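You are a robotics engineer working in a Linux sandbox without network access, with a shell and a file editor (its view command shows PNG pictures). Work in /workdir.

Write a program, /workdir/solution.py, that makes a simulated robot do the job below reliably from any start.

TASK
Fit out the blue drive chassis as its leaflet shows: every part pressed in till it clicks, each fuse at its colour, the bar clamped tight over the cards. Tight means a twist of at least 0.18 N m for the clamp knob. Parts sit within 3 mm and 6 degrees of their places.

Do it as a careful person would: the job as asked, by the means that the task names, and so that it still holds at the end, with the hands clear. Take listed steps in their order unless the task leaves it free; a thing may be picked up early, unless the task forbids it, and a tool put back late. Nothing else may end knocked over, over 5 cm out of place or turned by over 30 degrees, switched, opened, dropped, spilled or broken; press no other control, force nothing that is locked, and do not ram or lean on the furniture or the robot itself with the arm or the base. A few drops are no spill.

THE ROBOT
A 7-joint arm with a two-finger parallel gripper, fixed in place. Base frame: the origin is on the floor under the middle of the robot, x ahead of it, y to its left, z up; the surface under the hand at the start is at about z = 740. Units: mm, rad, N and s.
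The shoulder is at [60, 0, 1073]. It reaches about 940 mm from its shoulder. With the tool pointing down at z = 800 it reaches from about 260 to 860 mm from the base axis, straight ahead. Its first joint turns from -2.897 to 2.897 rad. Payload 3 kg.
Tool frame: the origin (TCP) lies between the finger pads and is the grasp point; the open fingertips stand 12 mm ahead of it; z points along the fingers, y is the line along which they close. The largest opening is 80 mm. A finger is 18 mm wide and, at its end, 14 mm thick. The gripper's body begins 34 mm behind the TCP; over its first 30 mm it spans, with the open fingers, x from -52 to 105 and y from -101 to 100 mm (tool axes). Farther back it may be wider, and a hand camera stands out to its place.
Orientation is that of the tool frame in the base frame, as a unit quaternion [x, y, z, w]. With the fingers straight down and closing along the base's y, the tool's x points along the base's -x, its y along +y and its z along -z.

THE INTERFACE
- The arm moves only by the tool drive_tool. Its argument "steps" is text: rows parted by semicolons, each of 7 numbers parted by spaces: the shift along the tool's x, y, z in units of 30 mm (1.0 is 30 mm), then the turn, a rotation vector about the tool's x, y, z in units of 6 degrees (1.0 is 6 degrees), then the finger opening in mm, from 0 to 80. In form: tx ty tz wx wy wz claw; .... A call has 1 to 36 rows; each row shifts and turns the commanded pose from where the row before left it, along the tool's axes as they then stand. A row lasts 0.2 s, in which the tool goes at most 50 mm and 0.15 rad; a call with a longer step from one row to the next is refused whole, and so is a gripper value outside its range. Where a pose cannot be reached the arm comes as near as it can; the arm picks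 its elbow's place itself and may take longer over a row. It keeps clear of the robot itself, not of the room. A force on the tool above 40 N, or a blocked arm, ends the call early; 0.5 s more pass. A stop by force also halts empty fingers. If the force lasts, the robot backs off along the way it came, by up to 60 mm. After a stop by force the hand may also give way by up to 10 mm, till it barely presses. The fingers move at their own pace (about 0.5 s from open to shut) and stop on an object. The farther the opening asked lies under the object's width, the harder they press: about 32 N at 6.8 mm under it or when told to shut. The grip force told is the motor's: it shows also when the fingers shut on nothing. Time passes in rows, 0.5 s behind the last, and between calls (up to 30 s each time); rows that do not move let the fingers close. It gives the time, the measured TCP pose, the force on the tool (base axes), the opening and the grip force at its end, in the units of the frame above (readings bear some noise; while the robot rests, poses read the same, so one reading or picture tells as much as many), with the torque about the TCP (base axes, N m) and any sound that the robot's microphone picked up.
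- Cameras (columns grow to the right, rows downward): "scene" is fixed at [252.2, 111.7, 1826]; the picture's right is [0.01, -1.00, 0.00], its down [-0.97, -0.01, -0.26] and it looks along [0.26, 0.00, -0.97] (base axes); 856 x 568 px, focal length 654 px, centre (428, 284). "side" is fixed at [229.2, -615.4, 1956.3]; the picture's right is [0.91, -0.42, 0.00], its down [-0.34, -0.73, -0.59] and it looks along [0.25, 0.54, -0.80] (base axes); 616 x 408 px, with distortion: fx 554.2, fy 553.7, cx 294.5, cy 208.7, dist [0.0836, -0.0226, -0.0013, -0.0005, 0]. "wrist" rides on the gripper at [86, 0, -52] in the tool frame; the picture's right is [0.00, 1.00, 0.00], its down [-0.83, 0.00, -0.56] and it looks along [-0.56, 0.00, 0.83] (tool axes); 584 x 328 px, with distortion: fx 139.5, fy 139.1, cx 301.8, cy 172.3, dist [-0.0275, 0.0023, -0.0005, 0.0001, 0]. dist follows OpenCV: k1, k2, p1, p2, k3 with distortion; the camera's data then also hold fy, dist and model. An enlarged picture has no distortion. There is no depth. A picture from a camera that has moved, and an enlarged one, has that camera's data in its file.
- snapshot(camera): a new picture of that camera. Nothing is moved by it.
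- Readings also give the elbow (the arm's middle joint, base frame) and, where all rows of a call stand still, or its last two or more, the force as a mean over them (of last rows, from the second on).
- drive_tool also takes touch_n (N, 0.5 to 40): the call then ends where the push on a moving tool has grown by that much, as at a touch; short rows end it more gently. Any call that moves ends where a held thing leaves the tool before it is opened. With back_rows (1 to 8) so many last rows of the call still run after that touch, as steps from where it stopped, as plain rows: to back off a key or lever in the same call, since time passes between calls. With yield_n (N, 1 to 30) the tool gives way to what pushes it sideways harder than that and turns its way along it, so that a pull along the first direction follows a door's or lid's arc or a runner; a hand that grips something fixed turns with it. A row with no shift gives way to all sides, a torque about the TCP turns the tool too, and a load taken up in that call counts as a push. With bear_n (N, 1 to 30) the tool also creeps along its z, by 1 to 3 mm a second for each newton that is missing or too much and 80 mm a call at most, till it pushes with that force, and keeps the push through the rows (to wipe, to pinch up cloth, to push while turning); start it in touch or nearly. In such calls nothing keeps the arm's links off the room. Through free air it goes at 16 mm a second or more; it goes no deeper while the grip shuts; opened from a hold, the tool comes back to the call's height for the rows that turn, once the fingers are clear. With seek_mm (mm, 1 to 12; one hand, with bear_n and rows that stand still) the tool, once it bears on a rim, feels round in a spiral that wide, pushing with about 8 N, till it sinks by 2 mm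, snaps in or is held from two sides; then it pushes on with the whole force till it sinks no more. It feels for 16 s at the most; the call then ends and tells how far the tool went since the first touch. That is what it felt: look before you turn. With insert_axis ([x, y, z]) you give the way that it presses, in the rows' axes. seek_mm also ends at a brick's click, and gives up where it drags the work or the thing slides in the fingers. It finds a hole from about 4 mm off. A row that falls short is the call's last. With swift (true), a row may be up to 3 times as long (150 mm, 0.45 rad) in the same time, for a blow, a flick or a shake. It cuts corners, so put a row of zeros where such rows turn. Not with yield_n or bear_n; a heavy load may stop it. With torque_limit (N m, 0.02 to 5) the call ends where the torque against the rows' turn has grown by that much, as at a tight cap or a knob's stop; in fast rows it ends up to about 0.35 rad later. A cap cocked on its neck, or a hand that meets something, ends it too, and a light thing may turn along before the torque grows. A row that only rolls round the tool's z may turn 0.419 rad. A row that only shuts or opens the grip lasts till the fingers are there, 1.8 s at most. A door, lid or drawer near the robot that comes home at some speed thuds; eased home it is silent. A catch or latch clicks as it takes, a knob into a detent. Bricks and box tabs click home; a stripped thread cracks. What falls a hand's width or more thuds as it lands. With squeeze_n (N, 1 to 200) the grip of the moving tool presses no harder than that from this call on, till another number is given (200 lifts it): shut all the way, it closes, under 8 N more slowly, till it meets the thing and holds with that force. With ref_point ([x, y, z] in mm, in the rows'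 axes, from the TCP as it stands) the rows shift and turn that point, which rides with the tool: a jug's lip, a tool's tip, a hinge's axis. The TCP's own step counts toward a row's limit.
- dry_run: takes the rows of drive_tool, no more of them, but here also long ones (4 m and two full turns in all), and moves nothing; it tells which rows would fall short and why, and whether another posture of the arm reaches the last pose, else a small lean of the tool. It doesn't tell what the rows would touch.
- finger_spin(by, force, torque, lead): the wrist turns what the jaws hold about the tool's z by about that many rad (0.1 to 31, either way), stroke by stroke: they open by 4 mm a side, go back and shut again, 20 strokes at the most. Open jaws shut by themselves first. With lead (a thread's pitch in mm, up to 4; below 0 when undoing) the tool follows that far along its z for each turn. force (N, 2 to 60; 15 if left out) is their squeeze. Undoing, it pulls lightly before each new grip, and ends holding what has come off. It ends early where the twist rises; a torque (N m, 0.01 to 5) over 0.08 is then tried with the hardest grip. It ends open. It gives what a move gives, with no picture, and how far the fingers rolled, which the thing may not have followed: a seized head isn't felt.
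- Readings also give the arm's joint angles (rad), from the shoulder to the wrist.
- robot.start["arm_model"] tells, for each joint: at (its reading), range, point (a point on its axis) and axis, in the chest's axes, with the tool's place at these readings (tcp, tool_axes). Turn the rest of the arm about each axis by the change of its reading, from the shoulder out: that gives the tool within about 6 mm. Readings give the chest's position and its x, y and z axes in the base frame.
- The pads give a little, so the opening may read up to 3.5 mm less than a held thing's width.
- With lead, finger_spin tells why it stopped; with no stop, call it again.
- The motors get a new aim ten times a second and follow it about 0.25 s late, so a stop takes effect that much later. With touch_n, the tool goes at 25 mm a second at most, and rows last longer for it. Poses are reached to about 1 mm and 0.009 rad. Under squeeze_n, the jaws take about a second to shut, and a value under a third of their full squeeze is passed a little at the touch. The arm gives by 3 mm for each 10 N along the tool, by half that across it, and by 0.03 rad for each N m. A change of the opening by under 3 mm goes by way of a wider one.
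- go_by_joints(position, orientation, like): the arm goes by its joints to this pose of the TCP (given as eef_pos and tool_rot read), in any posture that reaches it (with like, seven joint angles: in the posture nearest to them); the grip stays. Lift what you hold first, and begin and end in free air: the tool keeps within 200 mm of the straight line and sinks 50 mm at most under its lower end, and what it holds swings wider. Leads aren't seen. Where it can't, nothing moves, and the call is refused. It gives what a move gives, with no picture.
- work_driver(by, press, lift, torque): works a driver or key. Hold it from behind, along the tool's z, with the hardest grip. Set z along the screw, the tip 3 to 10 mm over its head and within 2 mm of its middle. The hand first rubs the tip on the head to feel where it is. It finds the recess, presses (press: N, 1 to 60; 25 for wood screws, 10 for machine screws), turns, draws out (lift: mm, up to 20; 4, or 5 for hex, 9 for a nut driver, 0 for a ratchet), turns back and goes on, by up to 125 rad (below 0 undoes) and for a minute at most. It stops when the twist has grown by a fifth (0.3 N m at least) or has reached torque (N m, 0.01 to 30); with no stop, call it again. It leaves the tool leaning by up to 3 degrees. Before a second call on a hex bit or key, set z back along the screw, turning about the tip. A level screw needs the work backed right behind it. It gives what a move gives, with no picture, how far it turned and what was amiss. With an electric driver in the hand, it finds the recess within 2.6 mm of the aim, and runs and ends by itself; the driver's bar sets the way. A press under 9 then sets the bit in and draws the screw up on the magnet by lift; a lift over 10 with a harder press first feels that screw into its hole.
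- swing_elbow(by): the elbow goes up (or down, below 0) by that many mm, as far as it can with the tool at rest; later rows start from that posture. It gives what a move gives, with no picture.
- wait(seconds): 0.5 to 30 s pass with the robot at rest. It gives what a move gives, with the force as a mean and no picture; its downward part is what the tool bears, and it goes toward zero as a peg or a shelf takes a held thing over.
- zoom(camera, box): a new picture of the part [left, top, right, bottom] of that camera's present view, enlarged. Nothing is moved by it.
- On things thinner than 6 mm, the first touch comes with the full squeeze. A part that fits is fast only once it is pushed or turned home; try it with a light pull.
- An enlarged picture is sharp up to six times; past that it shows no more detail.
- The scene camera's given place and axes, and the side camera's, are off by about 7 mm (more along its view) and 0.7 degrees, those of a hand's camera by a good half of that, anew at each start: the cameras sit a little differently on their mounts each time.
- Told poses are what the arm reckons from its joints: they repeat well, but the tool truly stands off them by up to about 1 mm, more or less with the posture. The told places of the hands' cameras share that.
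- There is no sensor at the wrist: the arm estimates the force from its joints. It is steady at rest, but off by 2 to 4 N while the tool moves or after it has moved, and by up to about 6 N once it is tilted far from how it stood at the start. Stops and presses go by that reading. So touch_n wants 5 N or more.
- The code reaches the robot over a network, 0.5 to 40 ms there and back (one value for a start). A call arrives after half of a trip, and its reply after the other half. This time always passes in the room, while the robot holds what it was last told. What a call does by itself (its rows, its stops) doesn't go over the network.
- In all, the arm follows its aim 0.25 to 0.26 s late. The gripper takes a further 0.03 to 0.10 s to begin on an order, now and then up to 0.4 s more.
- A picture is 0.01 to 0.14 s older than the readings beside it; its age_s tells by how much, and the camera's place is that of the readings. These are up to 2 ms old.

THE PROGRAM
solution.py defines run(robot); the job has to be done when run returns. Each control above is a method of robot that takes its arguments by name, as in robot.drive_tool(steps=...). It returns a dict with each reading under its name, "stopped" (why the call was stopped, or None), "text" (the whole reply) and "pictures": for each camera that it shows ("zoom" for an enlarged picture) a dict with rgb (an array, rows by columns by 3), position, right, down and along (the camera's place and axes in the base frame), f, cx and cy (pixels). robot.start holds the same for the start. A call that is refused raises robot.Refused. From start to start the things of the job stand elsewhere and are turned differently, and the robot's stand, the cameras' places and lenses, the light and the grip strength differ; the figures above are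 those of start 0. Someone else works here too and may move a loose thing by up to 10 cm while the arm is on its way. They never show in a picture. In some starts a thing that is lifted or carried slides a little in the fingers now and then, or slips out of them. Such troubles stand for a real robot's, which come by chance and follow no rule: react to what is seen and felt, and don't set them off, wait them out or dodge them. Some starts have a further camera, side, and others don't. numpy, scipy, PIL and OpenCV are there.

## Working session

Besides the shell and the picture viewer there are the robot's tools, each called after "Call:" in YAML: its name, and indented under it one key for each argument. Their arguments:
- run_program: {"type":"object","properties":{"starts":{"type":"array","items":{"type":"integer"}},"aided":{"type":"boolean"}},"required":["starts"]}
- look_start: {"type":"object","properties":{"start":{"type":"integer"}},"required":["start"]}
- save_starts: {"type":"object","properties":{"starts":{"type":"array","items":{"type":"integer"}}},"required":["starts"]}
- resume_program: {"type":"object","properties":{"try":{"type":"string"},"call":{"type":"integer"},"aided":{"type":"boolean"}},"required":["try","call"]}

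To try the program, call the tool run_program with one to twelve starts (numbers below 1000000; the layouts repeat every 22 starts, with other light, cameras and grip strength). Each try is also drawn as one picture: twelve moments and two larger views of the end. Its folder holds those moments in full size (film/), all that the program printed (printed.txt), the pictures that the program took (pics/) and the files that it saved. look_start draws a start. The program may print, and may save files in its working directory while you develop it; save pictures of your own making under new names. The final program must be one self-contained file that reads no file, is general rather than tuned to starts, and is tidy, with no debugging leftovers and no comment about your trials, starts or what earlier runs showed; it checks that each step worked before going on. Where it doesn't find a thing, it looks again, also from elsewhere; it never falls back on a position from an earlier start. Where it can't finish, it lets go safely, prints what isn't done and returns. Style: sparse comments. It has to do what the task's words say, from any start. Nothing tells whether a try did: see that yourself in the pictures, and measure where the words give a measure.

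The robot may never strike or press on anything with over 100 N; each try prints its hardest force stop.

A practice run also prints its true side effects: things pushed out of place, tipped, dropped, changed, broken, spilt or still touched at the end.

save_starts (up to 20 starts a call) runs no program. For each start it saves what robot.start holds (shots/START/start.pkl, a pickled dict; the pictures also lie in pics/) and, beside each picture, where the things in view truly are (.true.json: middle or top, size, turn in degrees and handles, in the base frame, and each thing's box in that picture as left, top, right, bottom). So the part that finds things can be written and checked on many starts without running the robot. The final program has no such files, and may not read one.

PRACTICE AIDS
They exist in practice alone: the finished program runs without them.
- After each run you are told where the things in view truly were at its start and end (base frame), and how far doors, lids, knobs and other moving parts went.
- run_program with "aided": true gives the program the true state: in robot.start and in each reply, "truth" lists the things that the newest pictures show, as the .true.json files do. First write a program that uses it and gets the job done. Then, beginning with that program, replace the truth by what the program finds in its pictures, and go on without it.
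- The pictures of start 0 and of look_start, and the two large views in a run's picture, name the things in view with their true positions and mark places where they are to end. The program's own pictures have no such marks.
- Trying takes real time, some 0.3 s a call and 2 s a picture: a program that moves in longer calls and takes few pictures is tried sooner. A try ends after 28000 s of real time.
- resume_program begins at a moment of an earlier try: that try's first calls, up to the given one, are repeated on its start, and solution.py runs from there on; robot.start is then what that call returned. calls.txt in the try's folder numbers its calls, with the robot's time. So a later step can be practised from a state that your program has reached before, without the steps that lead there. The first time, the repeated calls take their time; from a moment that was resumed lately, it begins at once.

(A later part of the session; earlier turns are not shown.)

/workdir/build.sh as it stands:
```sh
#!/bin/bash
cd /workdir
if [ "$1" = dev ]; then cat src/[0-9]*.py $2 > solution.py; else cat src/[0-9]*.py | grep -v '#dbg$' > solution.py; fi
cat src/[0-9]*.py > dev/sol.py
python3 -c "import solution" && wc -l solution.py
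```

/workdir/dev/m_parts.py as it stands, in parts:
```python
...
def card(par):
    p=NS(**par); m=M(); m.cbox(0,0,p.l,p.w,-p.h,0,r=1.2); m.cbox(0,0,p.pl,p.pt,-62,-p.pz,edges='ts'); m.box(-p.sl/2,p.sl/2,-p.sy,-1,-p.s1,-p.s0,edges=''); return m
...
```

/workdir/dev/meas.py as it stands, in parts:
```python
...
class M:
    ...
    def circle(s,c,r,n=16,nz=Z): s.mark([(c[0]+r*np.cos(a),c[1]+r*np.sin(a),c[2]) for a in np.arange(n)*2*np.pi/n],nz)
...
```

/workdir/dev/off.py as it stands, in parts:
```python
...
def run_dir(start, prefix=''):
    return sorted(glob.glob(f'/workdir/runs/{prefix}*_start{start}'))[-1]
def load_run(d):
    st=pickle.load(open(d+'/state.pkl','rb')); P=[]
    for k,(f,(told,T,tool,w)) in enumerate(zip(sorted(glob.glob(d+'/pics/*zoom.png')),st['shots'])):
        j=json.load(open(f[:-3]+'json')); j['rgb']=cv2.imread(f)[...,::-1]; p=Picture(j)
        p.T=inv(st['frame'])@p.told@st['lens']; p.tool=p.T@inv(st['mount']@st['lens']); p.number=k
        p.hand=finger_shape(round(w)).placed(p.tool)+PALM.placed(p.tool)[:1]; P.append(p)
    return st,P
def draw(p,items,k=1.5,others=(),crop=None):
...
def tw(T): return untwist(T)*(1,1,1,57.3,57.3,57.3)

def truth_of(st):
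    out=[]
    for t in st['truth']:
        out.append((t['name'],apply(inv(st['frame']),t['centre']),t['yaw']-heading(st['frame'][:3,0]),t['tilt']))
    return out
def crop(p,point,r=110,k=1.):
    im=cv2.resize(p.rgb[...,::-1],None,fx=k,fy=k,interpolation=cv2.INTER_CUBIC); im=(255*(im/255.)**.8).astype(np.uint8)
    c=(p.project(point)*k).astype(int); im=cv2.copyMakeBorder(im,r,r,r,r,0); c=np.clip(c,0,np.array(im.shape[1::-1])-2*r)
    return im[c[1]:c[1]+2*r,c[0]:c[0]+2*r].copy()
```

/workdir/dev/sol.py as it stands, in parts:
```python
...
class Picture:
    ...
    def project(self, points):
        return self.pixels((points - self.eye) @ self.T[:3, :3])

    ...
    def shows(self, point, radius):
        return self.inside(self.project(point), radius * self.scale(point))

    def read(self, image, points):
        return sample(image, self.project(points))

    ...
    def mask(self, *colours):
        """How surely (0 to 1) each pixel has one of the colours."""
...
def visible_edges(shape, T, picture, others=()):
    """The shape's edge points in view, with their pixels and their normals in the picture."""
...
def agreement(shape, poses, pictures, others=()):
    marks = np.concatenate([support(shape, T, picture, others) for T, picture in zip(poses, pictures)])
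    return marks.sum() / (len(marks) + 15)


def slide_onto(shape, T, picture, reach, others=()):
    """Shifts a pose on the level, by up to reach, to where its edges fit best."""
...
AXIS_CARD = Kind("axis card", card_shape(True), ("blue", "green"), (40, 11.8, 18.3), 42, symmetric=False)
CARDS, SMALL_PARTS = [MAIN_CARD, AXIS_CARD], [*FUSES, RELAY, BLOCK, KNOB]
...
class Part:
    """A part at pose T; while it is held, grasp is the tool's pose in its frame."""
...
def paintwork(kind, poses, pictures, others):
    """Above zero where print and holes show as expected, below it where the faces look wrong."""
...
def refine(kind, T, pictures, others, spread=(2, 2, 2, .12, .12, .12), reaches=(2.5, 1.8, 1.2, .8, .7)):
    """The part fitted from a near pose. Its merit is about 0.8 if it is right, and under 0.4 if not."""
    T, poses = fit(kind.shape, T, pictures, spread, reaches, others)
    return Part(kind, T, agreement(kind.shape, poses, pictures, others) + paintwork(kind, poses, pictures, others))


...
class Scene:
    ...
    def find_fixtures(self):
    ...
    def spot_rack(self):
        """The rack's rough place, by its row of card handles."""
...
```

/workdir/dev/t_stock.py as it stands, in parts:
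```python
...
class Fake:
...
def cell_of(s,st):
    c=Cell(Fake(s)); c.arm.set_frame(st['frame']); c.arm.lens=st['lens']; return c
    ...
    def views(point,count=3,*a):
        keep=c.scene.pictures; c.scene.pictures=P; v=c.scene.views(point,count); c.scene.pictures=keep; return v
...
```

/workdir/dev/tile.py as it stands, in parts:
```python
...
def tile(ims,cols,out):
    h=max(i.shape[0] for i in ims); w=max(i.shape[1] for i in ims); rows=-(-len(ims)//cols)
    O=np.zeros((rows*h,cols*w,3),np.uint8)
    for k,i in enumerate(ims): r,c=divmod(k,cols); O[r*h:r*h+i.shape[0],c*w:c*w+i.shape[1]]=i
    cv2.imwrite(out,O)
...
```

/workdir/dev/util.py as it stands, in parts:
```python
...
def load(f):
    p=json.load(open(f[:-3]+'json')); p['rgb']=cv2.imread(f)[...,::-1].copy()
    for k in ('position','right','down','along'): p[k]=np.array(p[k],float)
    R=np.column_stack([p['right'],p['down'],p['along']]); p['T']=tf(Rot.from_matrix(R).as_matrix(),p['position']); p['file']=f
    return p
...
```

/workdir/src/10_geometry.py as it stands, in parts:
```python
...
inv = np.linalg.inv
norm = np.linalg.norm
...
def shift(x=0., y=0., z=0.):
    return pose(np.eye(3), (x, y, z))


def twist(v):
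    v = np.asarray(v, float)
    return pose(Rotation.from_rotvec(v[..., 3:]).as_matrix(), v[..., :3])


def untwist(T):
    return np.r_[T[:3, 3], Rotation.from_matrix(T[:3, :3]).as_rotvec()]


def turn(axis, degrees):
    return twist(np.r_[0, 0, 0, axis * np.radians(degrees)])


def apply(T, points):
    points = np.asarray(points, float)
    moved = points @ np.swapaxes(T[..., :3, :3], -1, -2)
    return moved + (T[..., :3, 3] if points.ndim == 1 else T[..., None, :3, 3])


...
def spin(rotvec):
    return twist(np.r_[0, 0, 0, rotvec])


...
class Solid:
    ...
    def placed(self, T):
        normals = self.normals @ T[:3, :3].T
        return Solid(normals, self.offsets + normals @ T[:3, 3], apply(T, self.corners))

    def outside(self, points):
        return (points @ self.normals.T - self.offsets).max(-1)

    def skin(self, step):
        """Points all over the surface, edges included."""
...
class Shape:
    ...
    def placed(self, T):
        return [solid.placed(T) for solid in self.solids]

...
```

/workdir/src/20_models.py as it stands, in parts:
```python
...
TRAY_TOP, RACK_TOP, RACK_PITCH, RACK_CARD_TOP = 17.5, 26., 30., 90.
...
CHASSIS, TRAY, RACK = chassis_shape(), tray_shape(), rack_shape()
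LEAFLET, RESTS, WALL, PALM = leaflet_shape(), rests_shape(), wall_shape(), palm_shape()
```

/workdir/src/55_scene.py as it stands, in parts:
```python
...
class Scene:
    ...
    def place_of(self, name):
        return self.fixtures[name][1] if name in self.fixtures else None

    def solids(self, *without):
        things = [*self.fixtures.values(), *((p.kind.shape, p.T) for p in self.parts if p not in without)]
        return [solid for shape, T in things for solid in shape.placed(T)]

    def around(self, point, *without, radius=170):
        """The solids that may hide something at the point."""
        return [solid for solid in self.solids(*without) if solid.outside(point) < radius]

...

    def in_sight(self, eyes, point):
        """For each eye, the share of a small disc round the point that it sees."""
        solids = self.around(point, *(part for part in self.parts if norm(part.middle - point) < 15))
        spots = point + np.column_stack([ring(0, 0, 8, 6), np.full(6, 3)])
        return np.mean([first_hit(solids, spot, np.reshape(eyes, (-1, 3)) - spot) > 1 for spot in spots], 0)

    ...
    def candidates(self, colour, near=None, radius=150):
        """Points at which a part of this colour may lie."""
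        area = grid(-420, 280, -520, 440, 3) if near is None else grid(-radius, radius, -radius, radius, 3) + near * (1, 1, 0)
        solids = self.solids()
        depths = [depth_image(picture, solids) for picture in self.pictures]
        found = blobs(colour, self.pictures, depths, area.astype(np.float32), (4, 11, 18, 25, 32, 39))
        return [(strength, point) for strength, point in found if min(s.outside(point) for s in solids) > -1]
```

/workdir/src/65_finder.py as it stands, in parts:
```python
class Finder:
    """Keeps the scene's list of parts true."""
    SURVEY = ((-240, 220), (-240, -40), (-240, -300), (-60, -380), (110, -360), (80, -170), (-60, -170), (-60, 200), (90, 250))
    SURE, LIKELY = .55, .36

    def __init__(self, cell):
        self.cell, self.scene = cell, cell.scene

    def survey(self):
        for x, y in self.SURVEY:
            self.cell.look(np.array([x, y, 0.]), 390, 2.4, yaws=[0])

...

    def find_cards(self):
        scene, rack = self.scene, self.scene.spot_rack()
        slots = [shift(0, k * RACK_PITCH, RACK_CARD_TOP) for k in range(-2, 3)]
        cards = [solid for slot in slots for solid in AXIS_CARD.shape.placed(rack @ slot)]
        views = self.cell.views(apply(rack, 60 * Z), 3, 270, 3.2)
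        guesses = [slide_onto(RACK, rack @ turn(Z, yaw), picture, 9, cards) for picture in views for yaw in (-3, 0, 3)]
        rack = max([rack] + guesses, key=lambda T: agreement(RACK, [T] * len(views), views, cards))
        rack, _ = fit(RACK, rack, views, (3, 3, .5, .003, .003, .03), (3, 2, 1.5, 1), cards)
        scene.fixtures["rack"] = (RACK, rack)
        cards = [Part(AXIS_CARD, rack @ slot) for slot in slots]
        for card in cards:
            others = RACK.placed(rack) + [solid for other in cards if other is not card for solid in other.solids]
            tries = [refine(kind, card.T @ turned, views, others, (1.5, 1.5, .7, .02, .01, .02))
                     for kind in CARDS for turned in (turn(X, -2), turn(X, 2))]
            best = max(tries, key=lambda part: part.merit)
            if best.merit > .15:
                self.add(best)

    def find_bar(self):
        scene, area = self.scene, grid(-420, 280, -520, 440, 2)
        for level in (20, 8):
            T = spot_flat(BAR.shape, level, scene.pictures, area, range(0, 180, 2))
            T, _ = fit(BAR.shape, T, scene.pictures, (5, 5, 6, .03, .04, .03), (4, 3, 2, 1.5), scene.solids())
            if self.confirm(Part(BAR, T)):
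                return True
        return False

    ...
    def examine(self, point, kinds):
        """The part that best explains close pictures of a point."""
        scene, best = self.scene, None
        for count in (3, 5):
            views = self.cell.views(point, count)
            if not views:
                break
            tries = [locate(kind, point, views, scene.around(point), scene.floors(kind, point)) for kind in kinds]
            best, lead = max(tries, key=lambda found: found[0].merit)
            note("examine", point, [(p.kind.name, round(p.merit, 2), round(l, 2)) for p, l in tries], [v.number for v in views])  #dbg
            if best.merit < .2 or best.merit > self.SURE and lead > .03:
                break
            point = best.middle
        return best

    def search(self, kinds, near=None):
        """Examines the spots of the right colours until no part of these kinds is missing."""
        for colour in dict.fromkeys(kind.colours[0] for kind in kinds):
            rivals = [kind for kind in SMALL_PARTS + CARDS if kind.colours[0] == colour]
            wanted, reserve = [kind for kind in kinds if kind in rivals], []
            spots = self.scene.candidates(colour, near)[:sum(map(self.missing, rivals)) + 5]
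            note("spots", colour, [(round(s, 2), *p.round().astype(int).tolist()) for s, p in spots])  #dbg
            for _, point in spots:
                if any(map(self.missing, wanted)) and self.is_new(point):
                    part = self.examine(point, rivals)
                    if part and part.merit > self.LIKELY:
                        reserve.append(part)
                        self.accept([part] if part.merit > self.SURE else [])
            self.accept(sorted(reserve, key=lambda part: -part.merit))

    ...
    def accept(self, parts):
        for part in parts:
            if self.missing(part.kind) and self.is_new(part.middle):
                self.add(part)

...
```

```bash
cd /workdir/dev; sleep 45; cat /tmp/bash_jobs.1000/e1b401213f3a/stdout | tail -7; for s in 7 9 10 13; do echo == $s; cat scene$s.log | cut -c1-220; done
```

```text
9 t30 miss ['axis card'] bad [('main card', np.float64(5.0)), ('axis card', np.float64(31.8)), ('terminal block', np.float64(144.0))] ex 20 merits 28 45 28 30 90 90 112 113 75 109 58 89 76 90 78 83
10 t31 miss [] bad [('yellow fuse', np.float64(393.9)), ('terminal block', np.float64(106.4))] ex 18 merits 57 38 57 21 48 87 58 113 113 113 88 52 79 80 76 89 95
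11 t24 miss [] bad [] ex 14 merits 57 60 56 43 74 84 97 121 113 112 111 92 83 79 84 95 94
12 t23 miss [] bad [] ex 13 merits 80 42 73 53 49 76 62 82 114 120 100 112 63 89 94 85 83
13 t30 miss [] bad [('knob', np.float64(240.2))] ex 21 merits 84 77 74 17 66 89 87 112 113 114 113 88 75 84 91 93 55
14 t28 miss ['main card', 'axis card'] bad [('main card', 999), ('axis card', 999), ('axis card', 999), ('axis card', 999), ('axis card', 999), ('green fuse', np.float64(431.3))] ex 18 merits 88 94 116 116 110 65 108 61 83 97 80 83
15 t30 miss ['axis card'] bad [('axis card', np.float64(90.0)), ('axis card', np.float64(60.3)), ('terminal block', np.float64(235.6))] ex 20 merits 22 16 85 86 97 83 114 117 116 58 96 86 83 94 90
== 7
# leaflet [124.44  -0.32  -0.19   0.07   0.06   0.09] 0.78
# other leaflet [ 130.36 -716.67    0.09    0.02    0.01   -0.03] 0.83
# tray [ -27.01 -264.91    0.02   -0.     -0.01    0.05] 0.75
# confirm bar [-152.61  -32.79   16.01] 0.81
# found bar [-152.74  -32.76   16.18] up [ 0.   -0.01  1.  ] yaw 84.96 merit 0.81
# spots yellow [(np.float32(0.57), -27, 125, 17), (np.float32(0.51), -99, -265, 29), (np.float32(0.13), -36, 110, 26), (np.float32(0.12), -12, 134, 13), (np.float32(0.11), -117, -265, 29), (np.float32(0.11), -81, -265, 3
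# examine [-27.   125.    17.08] [('yellow fuse', np.float64(0.61), np.float64(0.01))] [2, 14, 0]
# found yellow fuse [-26.47 126.85   9.14] up [ 0.01 -1.    0.01] yaw 179.71 merit 0.61
# spots green [(np.float32(0.64), -171, -193, 21), (np.float32(0.62), -216, -217, 21), (np.float32(0.61), -252, -43, 19), (np.float32(0.52), -69, -310, 29), (np.float32(0.47), 138, -133, 34), (np.float32(0.47), -84, 128,
# examine [-171.   -193.     20.77] [('green fuse', np.float64(0.41), np.float64(0.26)), ('terminal block', np.float64(1.11), np.float64(0.48))] [26, 27, 28]
# found terminal block [-171.06 -193.87   18.34] up [-0.   -0.03  1.  ] yaw 54.96 merit 1.11
# examine [-216.   -217.     20.52] [('green fuse', np.float64(0.47), np.float64(0.2)), ('terminal block', np.float64(1.12), np.float64(0.47))] [26, 28, 27]
# found terminal block [-213.94 -213.81   18.3 ] up [-0.   -0.01  1.  ] yaw 58.72 merit 1.12
# examine [-252.    -43.     19.27] [('green fuse', np.float64(0.43), np.float64(0.14)), ('terminal block', np.float64(1.16), np.float64(0.44))] [35, 37, 36]
# found terminal block [-253.54  -43.26   18.66] up [ 0.01 -0.03  1.  ] yaw 1.91 merit 1.16
# examine [ -69.   -310.     28.91] [('green fuse', np.float64(0.88), np.float64(0.37)), ('terminal block', np.float64(0.14), np.float64(0.09))] [17, 22, 23]
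# found green fuse [ -68.59 -310.66   28.83] up [ 0. -0.  1.] yaw -8.18 merit 0.88
# examine [ 138.   -133.     34.13] [('green fuse', np.float64(0.35), np.float64(0.18)), ('terminal block', np.float64(0.39), np.float64(0.17))] [10, 11, 0]
# examine [-84.   128.    24.41] [('green fuse', np.float64(0.31), np.float64(0.04)), ('terminal block', np.float64(0.28), np.float64(0.34))] [13, 0]
# examine [-81.75 126.83  11.37] [('green fuse', np.float64(0.29), np.float64(0.19)), ('terminal block', np.float64(0.26), np.float64(0.3))] [13, 0]
# examine [-243.   -106.     20.75] [('green fuse', np.float64(0.48), np.float64(0.18)), ('terminal block', np.float64(1.05), np.float64(0.54))] [32, 34, 33]
# found terminal block [-243.56 -102.82   18.09] up [-0.01 -0.02  1.  ] yaw 86.52 merit 1.05
# spots orange [(np.float32(0.56), -27, 71, 16), (np.float32(0.55), -66, -169, 14), (np.float32(0.29), 3, -460, 19), (np.float32(0.21), 6, -511, 19), (np.float32(0.2), 6, -493, 19), (np.float32(0.18), -84, -169, 13)]
# examine [-27.   71.   16.4] [('orange fuse', np.float64(0.13), np.float64(0.35))] [4, 5, 3]
# examine [ -66.   -169.     14.09] [('orange fuse', np.float64(0.76), np.float64(0.07))] [29, 31, 30]
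# found orange fuse [ -67.73 -168.88    5.95] up [ 0.02 -1.    0.  ] yaw 0.38 merit 0.76
# spots dark [(np.float32(0.67), 72, 230, 17), (np.float32(0.61), 138, 275, 15), (np.float32(0.59), 126, -313, 20), (np.float32(0.51), -66, 182, 23), (np.float32(0.51), -123, -373, 18), (np.float32(0.46), -96, 182, 23), 
# examine [ 72.   230.    16.97] [('relay', np.float64(-0.22), np.float64(0.0)), ('knob', np.float64(0.8), np.float64(0.33))] [40, 41, 43]
# found knob [ 74.47 232.3   11.28] up [-0. -0.  1.] yaw 19.62 merit 0.8
# examine [138.   275.    15.26] [('relay', np.float64(-0.01), np.float64(0.01)), ('knob', np.float64(0.66), np.float64(0.28))] [41, 43, 14]
# found knob [142.77 278.48  10.7 ] up [-0.01  0.    1.  ] yaw 11.17 merit 0.66
# examine [ 126.   -313.     20.17] [('relay', np.float64(0.94), np.float64(0.11)), ('knob', np.float64(0.21), np.float64(0.04))] [20, 18, 19]
# found relay [ 134.59 -311.89   22.67] up [0. 0. 1.] yaw -106.53 merit 0.94
# examine [-66.   182.    23.22] [('relay', np.float64(0.11), np.float64(0.0)), ('knob', np.float64(0.31), np.float64(0.03))] [43, 13, 0]
# examine [-61.83 184.84  11.71] [('relay', np.float64(0.07), np.float64(0.01)), ('knob', np.float64(0.17), np.float64(0.0))] [43, 13, 0]
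# examine [-123.   -373.     18.03] [('relay', np.float64(0.89), np.float64(0.09)), ('knob', np.float64(0.3), np.float64(0.09))] [15, 22, 17]
# found relay [-128.25 -381.6    21.86] up [-0.02 -0.02  1.  ] yaw 121.57 merit 0.89
== 9
# leaflet [130.16 -37.19  -0.16  -0.13   0.02   0.1 ] 0.72
# other leaflet [ 131.59 -716.99    0.07    0.03    0.      0.04] 0.77
# tray [ -27.25 -264.78    0.25    0.02    0.01    0.04] 0.73
# found axis card [-104.49  198.98   80.9 ] up [ 0.01 -0.02  1.  ] yaw -3.7 merit 0.28
# found axis card [-100.8   229.48   80.59] up [0.01 0.03 1.  ] yaw -3.15 merit 0.45
# found main card [-102.13  259.46   80.98] up [0.   0.03 1.  ] yaw -3.58 merit 0.28
# found axis card [-95.59 319.78  80.05] up [-0.   -0.01  1.  ] yaw -2.95 merit 0.3
# confirm bar [-163.44   22.27   15.62] 0.9
# found bar [-163.18   22.55   15.86] up [-0.    0.04  1.  ] yaw 89.55 merit 0.9
# spots yellow [(np.float32(0.53), -27, 125, 16), (np.float32(0.5), -99, -265, 29), (np.float32(0.15), -42, 116, 28), (np.float32(0.11), -117, -265, 29), (np.float32(0.1), -12, 134, 11)]
# examine [-27.   125.    16.39] [('yellow fuse', np.float64(0.26), np.float64(0.0))] [2, 14, 0]
# examine [-25.4  126.14  11.47] [('yellow fuse', np.float64(0.37), np.float64(0.1))] [2, 14, 0, 13]
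# examine [ -99.   -265.     28.56] [('yellow fuse', np.float64(0.9), np.float64(0.34))] [22, 24, 23]
# found yellow fuse [ -98.85 -264.53   29.1 ] up [0.01 0.   1.  ] yaw -0.35 merit 0.9
# spots green [(np.float32(0.63), 117, -349, 17), (np.float32(0.6), -270, -19, 20), (np.float32(0.58), -213, -337, 16), (np.float32(0.51), 138, -169, 32), (np.float32(0.49), -93, -172, 21), (np.float32(0.48), 141, 44, 34
# examine [ 117.   -349.     17.27] [('green fuse', np.float64(0.35), np.float64(0.32)), ('terminal block', np.float64(1.12), np.float64(0.49))] [15, 16, 17]
# found terminal block [ 117.51 -348.69   20.24] up [-0.   -0.03  1.  ] yaw 43.27 merit 1.12
# examine [-270.    -19.     19.78] [('green fuse', np.float64(0.52), np.float64(0.19)), ('terminal block', np.float64(1.13), np.float64(0.53))] [34, 36, 35]
# found terminal block [-268.64  -19.99   18.52] up [ 0.01 -0.04  1.  ] yaw 25.96 merit 1.13
# examine [-213.   -337.     15.58] [('green fuse', np.float64(0.75), np.float64(0.19)), ('terminal block', np.float64(0.13), np.float64(0.05))] [18, 19, 20]
# found green fuse [-214.01 -341.5     5.03] up [-0.01 -1.   -0.01] yaw 84.39 merit 0.75
# examine [ 138.   -169.     31.54] [('green fuse', np.float64(0.44), np.float64(0.06)), ('terminal block', np.float64(0.36), np.float64(0.06))] [10, 11, 0]
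# examine [ -93.  -172.    20.7] [('green fuse', np.float64(0.39), np.float64(0.22)), ('terminal block', np.float64(1.09), np.float64(0.54))] [28, 30, 29]
# found terminal block [ -93.7  -167.66   19.09] up [-0.01 -0.03  1.  ] yaw 88.21 merit 1.09
# examine [141.    44.    33.82] [('green fuse', np.float64(0.31), np.float64(0.04)), ('terminal block', np.float64(0.25), np.float64(0.26))] [11, 14, 0]
# examine [-84.   128.    24.04] [('green fuse', np.float64(0.25), np.float64(0.0)), ('terminal block', np.float64(0.23), np.float64(0.27))] [37, 40, 13]
# examine [-87.36 119.6   26.66] [('green fuse', np.float64(0.28), np.float64(0.05)), ('terminal block', np.float64(0.26), np.float64(0.3))] [37, 40, 13]
# examine [ 144.   -103.     34.32] [('green fuse', np.float64(0.38), np.float64(0.27)), ('terminal block', np.float64(0.58), np.float64(0.6))] [10, 11, 0]
# found terminal block [154.81 -94.55  18.87] up [ 0.88  0.16 -0.45] yaw 0.19 merit 0.58
# spots orange [(np.float32(0.54), -27, 71, 16), (np.float32(0.48), -99, -220, 28), (np.float32(0.1), 0, -466, 19)]
# examine [-27.   71.   15.9] [('orange fuse', np.float64(0.13), np.float64(0.05))] [4, 5, 3]
# examine [ -99.   -220.     28.44] [('orange fuse', np.float64(0.89), np.float64(0.32))] [22, 24, 29]
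# found orange fuse [ -98.81 -218.76   28.71] up [ 0.01 -0.01  1.  ] yaw 0.06 merit 0.89
# spots dark [(np.float32(0.65), -240, 71, 18), (np.float32(0.55), 168, -313, 20), (np.float32(0.54), -219, 224, 17), (np.float32(0.49), 135, -130, 30), (np.float32(0.47), 177, -328, 16), (np.float32(0.46), 18, -181, 19)
# examine [-240.     71.     18.11] [('relay', np.float64(0.08), np.float64(0.0)), ('knob', np.float64(0.76), np.float64(0.29))] [6, 7]
# found knob [-241.34   71.81   10.71] up [ 0.02 -0.03  1.  ] yaw -5.03 merit 0.76
# examine [ 168.   -313.     19.54] [('relay', np.float64(0.9), np.float64(0.11)), ('knob', np.float64(0.05), np.float64(0.03))] [15, 17, 16]
# found relay [ 173.58 -316.2    24.23] up [-0.01 -0.    1.  ] yaw 157.84 merit 0.9
# examine [-219.    224.     16.71] [('relay', np.float64(-0.18), np.float64(0.03)), ('knob', np.float64(0.78), np.float64(0.33))] [38, 39, 41]
# found knob [-220.17  230.11   10.66] up [-0.01  0.    1.  ] yaw 26.69 merit 0.78
# examine [ 135.   -130.     29.86] [('relay', np.float64(0.28), np.float64(0.0)), ('knob', np.float64(0.37), np.float64(0.07))] [10, 11, 0]
# examine [ 138.58 -129.82   18.57] [('relay', np.float64(0.24), np.float64(0.0)), ('knob', np.float64(0.55), np.float64(0.07))] [10, 11, 0]
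# examine [  18.   -181.     19.16] [('relay', np.float64(0.83), np.float64(0.12)), ('knob', np.float64(0.13), np.float64(0.0))] [26, 25, 27]
# found relay [  21.46 -168.54   23.48] up [ 0.01 -0.    1.  ] yaw 102.83 merit 0.83
== 10
# leaflet [121.06 -12.87   0.39  -0.09  -0.03  -0.28] 0.68
# other leaflet [ 131.61 -716.89    0.09    0.01    0.01    0.07] 0.88
# tray [ -38.38 -267.29   -0.51   -0.02   -0.07   -1.5 ] 0.74
# found axis card [-126.25  181.94   81.56] up [ 0. -0.  1.] yaw 13.62 merit 0.57
# found axis card [-133.65  211.73   81.43] up [0.   0.01 1.  ] yaw 13.56 merit 0.38
# found main card [-140.72  240.52   80.51] up [-0.    0.02  1.  ] yaw 13.96 merit 0.57
# found axis card [-147.89  269.76   81.73] up [ 0. -0.  1.] yaw 13.96 merit 0.21
# found axis card [-155.01  298.07   80.59] up [-0. -0.  1.] yaw 14.18 merit 0.48
# confirm bar [-158.6    10.69   16.29] 0.87
# found bar [-158.41   10.74   15.58] up [ 0.   -0.03  1.  ] yaw 97.21 merit 0.87
# spots yellow [(np.float32(0.56), -27, 125, 17), (np.float32(0.51), -111, -265, 28), (np.float32(0.19), -42, 116, 30), (np.float32(0.13), -93, -265, 28), (np.float32(0.13), -12, 134, 12)]
# examine [-27.   125.    17.17] [('yellow fuse', np.float64(0.37), np.float64(0.0))] [2, 40, 14]
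# examine [-29.3  126.83  11.78] [('yellow fuse', np.float64(0.58), np.float64(0.05))] [2, 40, 14, 0]
# found yellow fuse [-26.79 126.32   9.76] up [ 0.06  1.   -0.02] yaw 179.89 merit 0.58
# spots green [(np.float32(0.65), -171, -271, 21), (np.float32(0.58), -234, -148, 19), (np.float32(0.56), -249, -103, 18), (np.float32(0.49), -111, -310, 29), (np.float32(0.46), 132, 68, 34), (np.float32(0.45), 132, -148
# examine [-171.   -271.     21.38] [('green fuse', np.float64(0.3), np.float64(0.21)), ('terminal block', np.float64(1.13), np.float64(0.42))] [28, 30, 29]
# found terminal block [-171.93 -270.11   18.  ] up [-0.01 -0.02  1.  ] yaw 109.23 merit 1.13
# examine [-234.   -148.     18.87] [('green fuse', np.float64(0.46), np.float64(0.18)), ('terminal block', np.float64(1.13), np.float64(0.47))] [31, 33, 32]
# found terminal block [-234.19 -145.86   18.33] up [ 0.01 -0.04  1.  ] yaw 22.67 merit 1.13
# examine [-249.  -103.    17.7] [('green fuse', np.float64(0.34), np.float64(0.2)), ('terminal block', np.float64(1.13), np.float64(0.52))] [34, 33, 32]
# found terminal block [-248.91 -100.77   18.11] up [ 0.02 -0.01  1.  ] yaw 2.36 merit 1.13
# examine [-111.   -310.     28.76] [('green fuse', np.float64(0.88), np.float64(0.35)), ('terminal block', np.float64(0.43), np.float64(0.3))] [25, 27, 26]
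# found green fuse [-112.19 -310.86   26.82] up [ 0.01 -0.03  1.  ] yaw -1.33 merit 0.88
# examine [132.    68.    33.99] [('green fuse', np.float64(0.4), np.float64(0.05)), ('terminal block', np.float64(0.41), np.float64(0.01))] [14, 11, 0]
# examine [ 132.   -148.     34.05] [('green fuse', np.float64(0.29), np.float64(0.09)), ('terminal block', np.float64(0.32), np.float64(0.02))] [10, 11, 0]
# examine [-84.  125.   24.3] [('green fuse', np.float64(0.18), np.float64(0.03)), ('terminal block', np.float64(0.26), np.float64(0.31))] [40, 0, 13]
# examine [-84.  107.   24.7] [('green fuse', np.float64(0.24), np.float64(0.19)), ('terminal block', np.float64(0.12), np.float64(0.07))] [37, 38, 40]
# examine [-91.55  93.4   33.35] [('green fuse', np.float64(0.36), np.float64(0.11)), ('terminal block', np.float64(0.08), np.float64(0.06))] [37, 38, 13]
# examine [138.   -79.    35.93] [('green fuse', np.float64(0.12), np.float64(0.15)), ('terminal block', np.float64(0.52), np.float64(0.54))] [10, 11, 0]
# examine [-81.    53.    23.76] [('green fuse', np.float64(0.11), np.float64(0.02)), ('terminal block', np.float64(0.11), np.float64(0.03))] [3, 5, 37]
# found terminal block [148.34 -72.18  19.51] up [ 0.99  0.   -0.12] yaw -19.32 merit 0.52
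# spots orange [(np.float32(0.65), -177, -214, 15), (np.float32(0.56), -27, 71, 17), (np.float32(0.3), -168, -229, 9), (np.float32(0.24), 6, -463, 19), (np.float32(0.21), 6, -520, 22), (np.float32(0.2), 6, -481, 20)]
# examine [-177.   -214.     15.46] [('orange fuse', np.float64(0.79), np.float64(0.23))] [28, 29, 26]
# found orange fuse [-174.77 -216.27    4.34] up [ 0.01  1.   -0.02] yaw -39.34 merit 0.79
# spots dark [(np.float32(0.66), -27, 254, 19), (np.float32(0.64), 72, 215, 18), (np.float32(0.6), 111, -343, 19), (np.float32(0.5), -18, 269, 10), (np.float32(0.49), 87, 224, 9), (np.float32(0.48), 15, -382, 19), (np.fl
# examine [-27.   254.    19.19] [('relay', np.float64(-0.0), np.float64(0.01)), ('knob', np.float64(0.8), np.float64(0.26))] [39, 40, 14]
# found knob [-22.07 261.82   9.6 ] up [ 0. -0.  1.] yaw 86.98 merit 0.8
# examine [ 72.   215.    18.27] [('relay', np.float64(-0.02), np.float64(0.03)), ('knob', np.float64(0.76), np.float64(0.21))] [40, 14, 0]
# found knob [ 79.4  219.79   9.8 ] up [-0.02 -0.01  1.  ] yaw 12.49 merit 0.76
# examine [ 111.   -343.     18.79] [('relay', np.float64(0.89), np.float64(0.11)), ('knob', np.float64(0.31), np.float64(0.02))] [21, 24, 22]
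# found relay [ 117.46 -343.58   20.45] up [-0. -0.  1.] yaw 143.2 merit 0.89
# examine [  15.   -382.     18.57] [('relay', np.float64(0.95), np.float64(0.08)), ('knob', np.float64(0.27), np.float64(0.02))] [15, 16, 17]
# found relay [  17.37 -387.48   21.07] up [ 0.   -0.01  1.  ] yaw 86.78 merit 0.95
== 13
# leaflet [121.86 -38.06   0.42  -0.19  -0.06  -0.41] 0.82
# other leaflet [ 129.93 -717.43    0.12    0.05    0.     -0.1 ] 0.92
# tray [ -27.04 -265.06   -0.7    -0.03   -0.04   -0.04] 0.76
# found axis card [-66.83 224.49  81.08] up [-0.    0.03  1.  ] yaw -19.47 merit 0.84
# found axis card [-56.9  252.7   80.84] up [0.   0.03 1.  ] yaw -19.48 merit 0.77
# found main card [-46.66 281.63  80.9 ] up [-0.    0.02  1.  ] yaw -19.57 merit 0.74
# found axis card [-36.09 311.34  81.  ] up [ 0.   -0.03  1.  ] yaw -19.61 merit 0.17
# found axis card [-26.39 338.17  80.3 ] up [0.   0.03 1.  ] yaw -19.65 merit 0.66
# confirm bar [-163.58  -17.3    16.36] 0.89
# found bar [-163.56  -16.79   15.06] up [-0.   -0.01  1.  ] yaw 84.54 merit 0.89
# spots yellow [(np.float32(0.54), -27, 125, 17), (np.float32(0.43), -99, -265, 28), (np.float32(0.17), -42, 116, 29)]
# examine [-27.   125.    17.08] [('yellow fuse', np.float64(0.27), np.float64(0.35))] [2, 35, 14]
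# examine [-27.14 123.06  18.06] [('yellow fuse', np.float64(0.26), np.float64(0.28))] [2, 35, 14, 0]
# examine [ -99.   -265.     28.35] [('yellow fuse', np.float64(0.87), np.float64(0.62))] [27, 21, 28]
# found yellow fuse [ -99.08 -264.68   27.16] up [-0.01 -0.    1.  ] yaw 179.81 merit 0.87
# spots green [(np.float32(0.63), -165, -169, 21), (np.float32(0.63), -174, -223, 20), (np.float32(0.61), 75, -364, 18), (np.float32(0.54), 42, -385, 21), (np.float32(0.51), 129, -172, 32), (np.float32(0.5), -99, -310, 2
# examine [-165.   -169.     20.79] [('green fuse', np.float64(0.23), np.float64(0.26)), ('terminal block', np.float64(1.12), np.float64(0.49))] [29, 28, 26]
# found terminal block [-162.46 -168.64   17.75] up [-0.01  0.    1.  ] yaw 170.92 merit 1.12
# examine [-174.   -223.     20.33] [('green fuse', np.float64(0.44), np.float64(0.22)), ('terminal block', np.float64(1.13), np.float64(0.39))] [23, 24, 25]
# found terminal block [-174.68 -222.95   17.8 ] up [ 0. -0.  1.] yaw 13.61 merit 1.13
# examine [  75.   -364.     18.36] [('green fuse', np.float64(0.26), np.float64(0.01)), ('terminal block', np.float64(1.14), np.float64(0.27))] [15, 16, 17]
# found terminal block [  79.   -371.79    4.66] up [0.01 1.   0.  ] yaw -10.45 merit 1.14
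# examine [  42.   -385.     20.76] [('green fuse', np.float64(0.42), np.float64(0.01)), ('terminal block', np.float64(1.13), np.float64(0.47))] [15, 17, 16]
# found terminal block [  44.03 -388.31   16.88] up [-0.   -0.01  1.  ] yaw 135.19 merit 1.13
# examine [ 129.   -172.     31.74] [('green fuse', np.float64(0.35), np.float64(0.12)), ('terminal block', np.float64(0.37), np.float64(0.12))] [10, 11, 0]
# examine [ -99.   -310.     28.88] [('green fuse', np.float64(0.88), np.float64(0.38)), ('terminal block', np.float64(0.17), np.float64(0.01))] [21, 22, 19]
# found green fuse [ -99.39 -310.5    26.99] up [-0.   -0.01  1.  ] yaw -0.22 merit 0.88
# spots orange [(np.float32(0.54), -27, 71, 16), (np.float32(0.45), -99, -220, 29), (np.float32(0.18), 0, -466, 15), (np.float32(0.12), 0, -484, 14), (np.float32(0.11), -3, -502, 20), (np.float32(0.11), -9, -451, 29)]
# examine [-27.    71.    16.21] [('orange fuse', np.float64(0.26), np.float64(0.0))] [4, 5, 3]
# examine [ -99.   -220.     28.63] [('orange fuse', np.float64(0.75), np.float64(0.62))] [27, 23, 29]
# found orange fuse [ -99.1  -218.61   27.6 ] up [0.01 0.01 1.  ] yaw 0.4 merit 0.75
# spots dark [(np.float32(1.08), -138, -451, 20), (np.float32(0.71), -267, 71, 18), (np.float32(0.57), -138, -469, 8), (np.float32(0.57), -132, -370, 20), (np.float32(0.54), -216, -67, 17), (np.float32(0.46), 135, 71, 34
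# examine [-138.   -451.     20.45] [('relay', np.float64(-0.04), np.float64(0.0)), ('knob', np.float64(0.03), np.float64(0.13))] [18, 20, 19]
# examine [-267.     71.     18.48] [('relay', np.float64(0.06), np.float64(0.01)), ('knob', np.float64(0.84), np.float64(0.33))] [6, 7]
# found knob [-269.53   70.52   10.79] up [ 0.01 -0.01  1.  ] yaw 12.06 merit 0.84
# examine [-138.   -469.      8.33] [('relay', np.float64(-0.02), np.float64(0.02)), ('knob', np.float64(0.02), np.float64(0.07))] [19, 9]
# examine [-132.   -370.     19.53] [('relay', np.float64(0.91), np.float64(0.07)), ('knob', np.float64(0.39), np.float64(0.07))] [18, 19, 20]
# found relay [-135.73 -378.4    21.41] up [-0.   -0.01  1.  ] yaw 162.77 merit 0.91
# examine [-216.    -67.     16.99] [('relay', np.float64(0.93), np.float64(0.08)), ('knob', np.float64(0.23), np.float64(0.0))] [30, 32, 31]
# found relay [-225.04  -67.39   22.05] up [ 0.01 -0.01  1.  ] yaw 11.84 merit 0.93
# examine [135.    71.    34.47] [('relay', np.float64(0.49), np.float64(0.0)), ('knob', np.float64(0.55), np.float64(0.0))] [14, 11, 0]
# examine [ 126.   -133.     30.01] [('relay', np.float64(0.32), np.float64(0.01)), ('knob', np.float64(0.39), np.float64(0.04))] [10, 11, 0]
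# examine [ 133.33 -134.8    18.28] [('relay', np.float64(0.41), np.float64(0.06)), ('knob', np.float64(0.43), np.float64(0.09))] [10, 11, 0]
# examine [ -54.   -436.     22.16] [('relay', np.float64(0.23), np.float64(0.01)), ('knob', np.float64(0.23), np.float64(0.05))] [20, 9]
# examine [ -56.67 -448.07   22.48] [('relay', np.float64(0.34), np.float64(0.02)), ('knob', np.float64(0.37), np.float64(0.0))] [9]
# found knob [147.1   71.34  17.01] up [ 0.68  0.05 -0.73] yaw 170.07 merit 0.55
```

```bash
cd /workdir/dev; cat > v_cards.py <<'EOF'
from t_stock import *
ims=[]
for s in eval(sys.argv[1]):
    st,P=load_run(run_dir(s,'01[123]')); c=cell_of(s,st); D=pickle.load(open(f'scene{s}.pkl','rb')); sc=c.scene; sc.pictures=P[:15]; sc.find_fixtures()
    R0=sc.spot_rack(); R=D['fix']['rack']; sc.pictures=P; V=sc.views(apply(R0,60*Z),3)
    print(s,tw(inv(R0)@R),[v.number for v in V],[t[1:] for t in truth_of(st) if 'main' in t[0]],R[:2,3])
    K={k.name:k for k in CARDS}; cards=[Part(K[n],T) for n,T,m in D['parts'] if n in K]
    for p in cards:
        o=RACK.placed(R)+[x for q in cards if q is not p for x in q.solids]
        print('  ',tw(inv(R)@p.T),round(agreement(p.kind.shape,[p.T]*3,V,o),2),round(paintwork(p.kind,[p.T]*3,V,o),2))
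    allS=RACK.placed(R)+[x for q in cards for x in q.solids]
    for v in V:
        im=draw(v,[(RACK,R)],1.5,[x for q in cards for x in q.solids])
        for p in cards:
            _,u,_=visible_edges(p.kind.shape,p.T,v,RACK.placed(R)+[x for q in cards if q is not p for x in q.solids])
            for q in u: cv2.circle(im,tuple(np.round((q+.5)*1.5-.5).astype(int)),0,(0,255,255),-1)
        cc=(v.project(apply(R,50*Z))*1.5).astype(int); im=cv2.copyMakeBorder(im,230,230,230,230,0); cc=np.clip(cc,0,np.array(im.shape[1::-1])-460)
        ims.append(im[cc[1]+30:cc[1]+430,cc[0]:cc[0]+460])
tile(ims,3,'../pics/a.png')
EOF
OMP_NUM_THREADS=1 python3 v_cards.py "[0,7,15]"
```

```text
0 [-1.07  2.26  0.15  0.02 -0.02  0.1 ] [41, 42, 14] [(array([ 11.72, 266.24,  47.55]), np.float64(-114.0758803669408), 2)] [ 11.94 266.49]
   [ -0.08 -60.45  90.23  -1.52   0.06  -0.53] 0.34 -0.2
   [ -0.01 -31.23  89.38  -0.66   0.08   0.22] 0.43 -0.18
   [ 0.12 -1.84 89.8   1.06  0.32  0.22] 0.71 -0.08
   [ 0.14 28.32 89.47  2.19  0.24  0.31] 0.38 -0.11
   [ 0.1  57.46 89.41  2.62  0.12  0.03] 0.59 -0.09
7 [-8.16  1.29  0.06 -0.03 -0.01  1.03] [42, 43] [(array([-90.25, 261.45,  47.55]), np.float64(-87.11802177990441), 2)] [-100.2  263. ]
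15 [0.67 2.11 0.13 0.01 0.01 1.09] [41, 42] [(array([-68.29, 270.69,  47.79]), np.float64(-90.86950867424088), 2)] [-67.26 272.08]
   [ -0.49 -61.05  89.74   2.94   0.     0.08] 0.3 -0.11
   [ -0.44 -30.08  89.68  -2.09   0.07   0.67] 0.35 -0.21
   [-0.33 -2.22 89.73  1.25  0.37 -0.  ] 0.59 -0.0
```

View /workdir/pics/a.png

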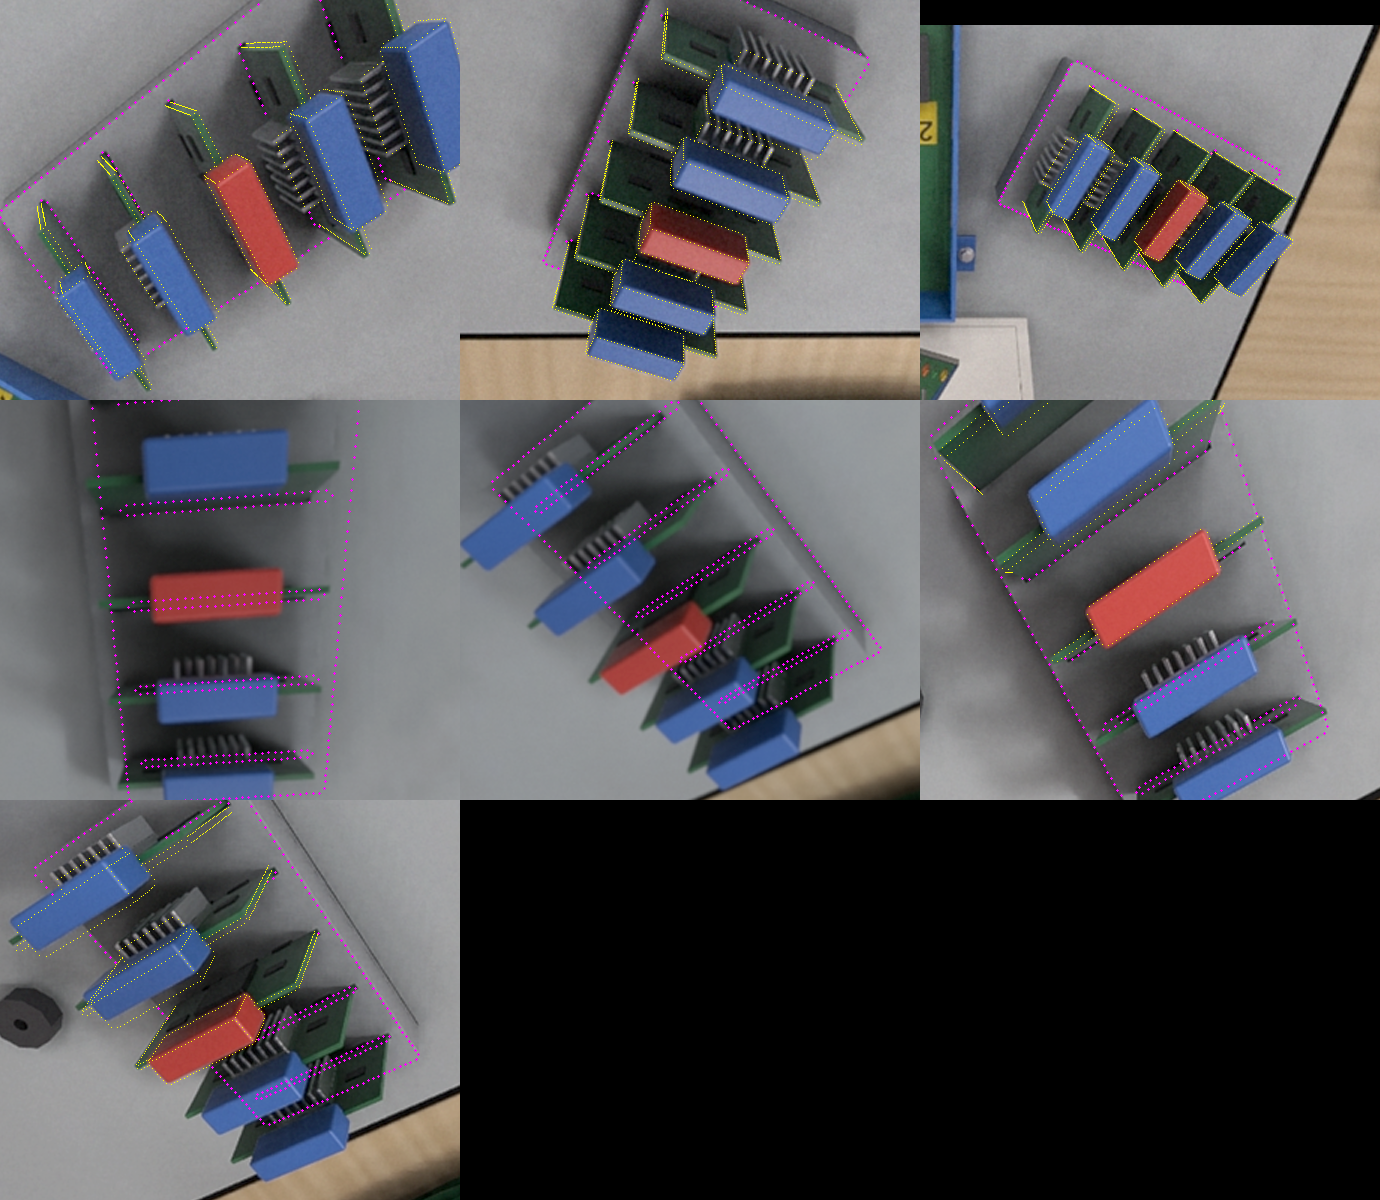

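```bash
cd /workdir && python3 - <<'EOF'
s=open('src/65_finder.py').read()
a=s.index('    def find_cards'); b=s.index('    def find_bar')
s=s[:a]+'''    def find_cards(self):
        """Finds the cards, which lean a little in their slots, and the rack by them."""
        rack, foot = self.scene.spot_rack(), shift(z=-76)
        slots = [shift(0, k * RACK_PITCH, RACK_CARD_TOP) for k in range(-2, 3)]
        views = self.cell.views(apply(rack, 60 * Z), 3, 280, 3)
        cards = [Part(AXIS_CARD, rack @ slot) for slot in slots]
        for reach in (7, 2):
            for i, slot in enumerate(slots):
                others = RACK.placed(rack) + [solid for card in cards if card is not cards[i] for solid in card.solids]
                top = apply(rack @ slot, -5 * Z)[None]
                kind = max(CARDS, key=lambda kind: sum(p.read(p.mask(kind.colours[0]), top)[0] for p in views))
                guesses = [slide_onto(kind.shape, rack @ slot @ foot @ turn(X, angle) @ inv(foot), picture, reach, others)
                           for angle in (-2.2, 2.2) for picture in views]
                tries = [refine(kind, T, views, others, (1.5, 1.5, .7, .02, .01, .03), (2, 1.2, .8)) for T in guesses]
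                cards[i] = max(tries + [cards[i]], key=lambda card: card.merit)
            feet = [untwist(inv(rack) @ card.T @ foot @ inv(slot @ foot)) for card, slot in zip(cards, slots)]
            x, y = np.median([apply(inv(rack) @ card.T, -76 * Z) - slot[:3, 3] for card, slot in zip(cards, slots)], 0)[:2]
            rack = rack @ shift(x, y) @ spin(np.median(feet, 0)[5] * Z)
        self.scene.fixtures["rack"] = (RACK, rack)
        self.accept(card for card in cards if card.merit > .2)

'''+s[b:]
s=s.replace('''            feet = [untwist(inv(rack) @ card.T @ foot @ inv(slot @ foot)) for card, slot in zip(cards, slots)]
            x, y = np.median([apply(inv(rack) @ card.T, -76 * Z) - slot[:3, 3] for card, slot in zip(cards, slots)], 0)[:2]
            rack = rack @ shift(x, y) @ spin(np.median(feet, 0)[5] * Z)
''','''            off = np.median([untwist(inv(rack @ slot @ foot) @ card.T @ foot) for card, slot in zip(cards, slots)], 0)
            rack = rack @ twist(off * (1, 1, 0, 0, 0, 1))
''')
s=s.replace("SURE, LIKELY = .55, .36","SURE, LIKELY = .62, .4")
s=s.replace('''            best, lead = max(tries, key=lambda found: found[0].merit)
''','''            for part, _ in tries:
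                part.merit -= .08 * np.clip(scene.overlap(part) - 2, 0, 6)
            best, lead = max(tries, key=lambda found: found[0].merit)
''')
s=s.replace("for _, point in spots:","for point in spots:").replace("[(round(s, 2), *p.round().astype(int).tolist()) for s, p in spots]","[p.round().astype(int).tolist() for p in spots]")
open('src/65_finder.py','w').write(s)
s=open('src/55_scene.py').read()
s=s.replace('''        """Points at which a part of this colour may lie."""''','''        """Points at which a part of this colour may lie, the likeliest first."""''')
s=s.replace('''        return [(strength, point) for strength, point in found if min(s.outside(point) for s in solids) > -1]
''','''        printed = CHASSIS.solids + LEAFLET.placed(self.place_of("leaflet"))
        found.sort(key=lambda blob: -blob[0] * (.3 if min(s.outside(blob[1]) for s in printed) < 7 else 1))
        return [point for _, point in found if min(solid.outside(point) for solid in solids) > -1]
''')
s=s.replace('''    def in_sight(''','''    def overlap(self, part):
        """How deep a part's body would reach into something else."""
        points = apply(part.T, part.kind.shape.solids[0].skin(5))
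        return -min([points[:, 2].min()] + [solid.outside(points).min() for solid in self.around(part.middle, part, radius=40)])

    def in_sight(''')
open('src/55_scene.py','w').write(s)
EOF
./build.sh dev && cd dev && OMP_NUM_THREADS=1 timeout 570 python3 t_stock.py "[0,3,5,7,8,9,10,13,14,15,16,17,18,19,20,21]"
```

```text
1796 solution.py
0 t26 miss [] bad [] ex 15 merits 76 75 71 68 67 90 93 83 116 114 118 115 96 71 93 66 71
3 t23 miss [] bad [] ex 14 merits 83 85 85 87 81 84 94 82 121 116 124 117 66 98 95 84 82
5 t68 miss [] bad [('main card', np.float64(4.5)), ('knob', np.float64(4.9))] ex 16 merits 58 55 63 58 56 66 79 64 105 107 109 118 68 73 85 57 56
7 t62 miss [] bad [] ex 12 merits 76 78 68 67 65 81 87 111 112 116 88 105 76 80 66 94 89
8 t24 miss [] bad [] ex 12 merits 78 82 77 70 74 84 98 114 79 116 115 113 97 88 86 86 96
9 t34 miss [] bad [] ex 19 merits 78 66 68 59 66 90 90 112 113 75 109 112 89 76 90 78 83
10 t34 miss ['terminal block'] bad [('terminal block', np.float64(106.4))] ex 18 merits 72 72 67 65 71 87 86 113 113 113 88 79 80 76 89 95
13 t28 miss ['knob'] bad [('knob', np.float64(240.2))] ex 17 merits 84 79 76 80 82 89 87 112 113 114 113 88 75 84 91 93
14 t38 miss [] bad [] ex 22 merits 78 78 79 83 84 88 94 116 116 110 108 82 63 83 97 80 83
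15 t31 miss ['terminal block'] bad [('terminal block', np.float64(235.6))] ex 18 merits 82 86 82 76 77 86 97 83 114 117 116 96 86 83 94 90
16 t24 miss [] bad [] ex 13 merits 78 76 71 83 78 93 93 114 81 113 114 115 98 81 87 75 102
17 t22 miss [] bad [] ex 12 merits 81 83 88 78 79 88 97 84 118 110 109 108 108 80 87 80 94
18 t27 miss [] bad [] ex 15 merits 83 79 78 71 73 88 99 126 117 124 119 106 92 88 97 80 89
```

```bash
cd /workdir/dev; grep -h "spots green" scene10.log scene15.log | cut -c1-250; grep "spots dark" scene13.log; cat > v1.py <<'EOF'
from t_stock import *
ims=[]
for s,nm in ((10,'terminal'),(15,'terminal'),(13,'knob')):
    st,P=load_run(run_dir(s,'01[123]')); D=pickle.load(open(f'scene{s}.pkl','rb'))
    for n,c,_,_ in truth_of(st):
        if nm in n and min(norm(T[:2,3]-c[:2]) for _,T,_ in D['parts'])>25:
            print(s,n,c)
            V=[p for p in P[:15] if p.shows(c,5)]; print([p.number for p in V])
            ims+=([crop(p,c,70,1.5) for p in V]+[np.zeros((140,140,3),np.uint8)]*8)[:8]
tile(ims,8,'../pics/a.png')
EOF
python3 v1.py
```

```text
# spots green [[-171, -271, 21], [-234, -148, 19], [-249, -103, 18], [-111, -310, 29], [132, 68, 34], [-84, 125, 24], [-84, 107, 25], [-81, 53, 24], [-81, 11, 24], [-84, 83, 24]]
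# spots green [[-153, -394, 18], [-183, -151, 20], [-231, -142, 20], [-12, -172, 19], [141, -136, 32], [-84, 131, 24], [-84, 113, 24], [-81, 53, 24], [-81, 11, 24], [-84, 83, 23]]
# spots dark [[-138, -451, 20], [-267, 71, 18], [-138, -469, 8], [-132, -370, 20], [-216, -67, 17], [126, -133, 30], [-231, -76, 19], [-54, -436, 22], [-138, -433, 33]]
10 terminal block [-222.85 -363.53   12.69]
[8]
15 terminal block [-254.91 -377.42   13.27]
[8]
13 clamp knob [-266.54  310.73    7.39]
[6]
```

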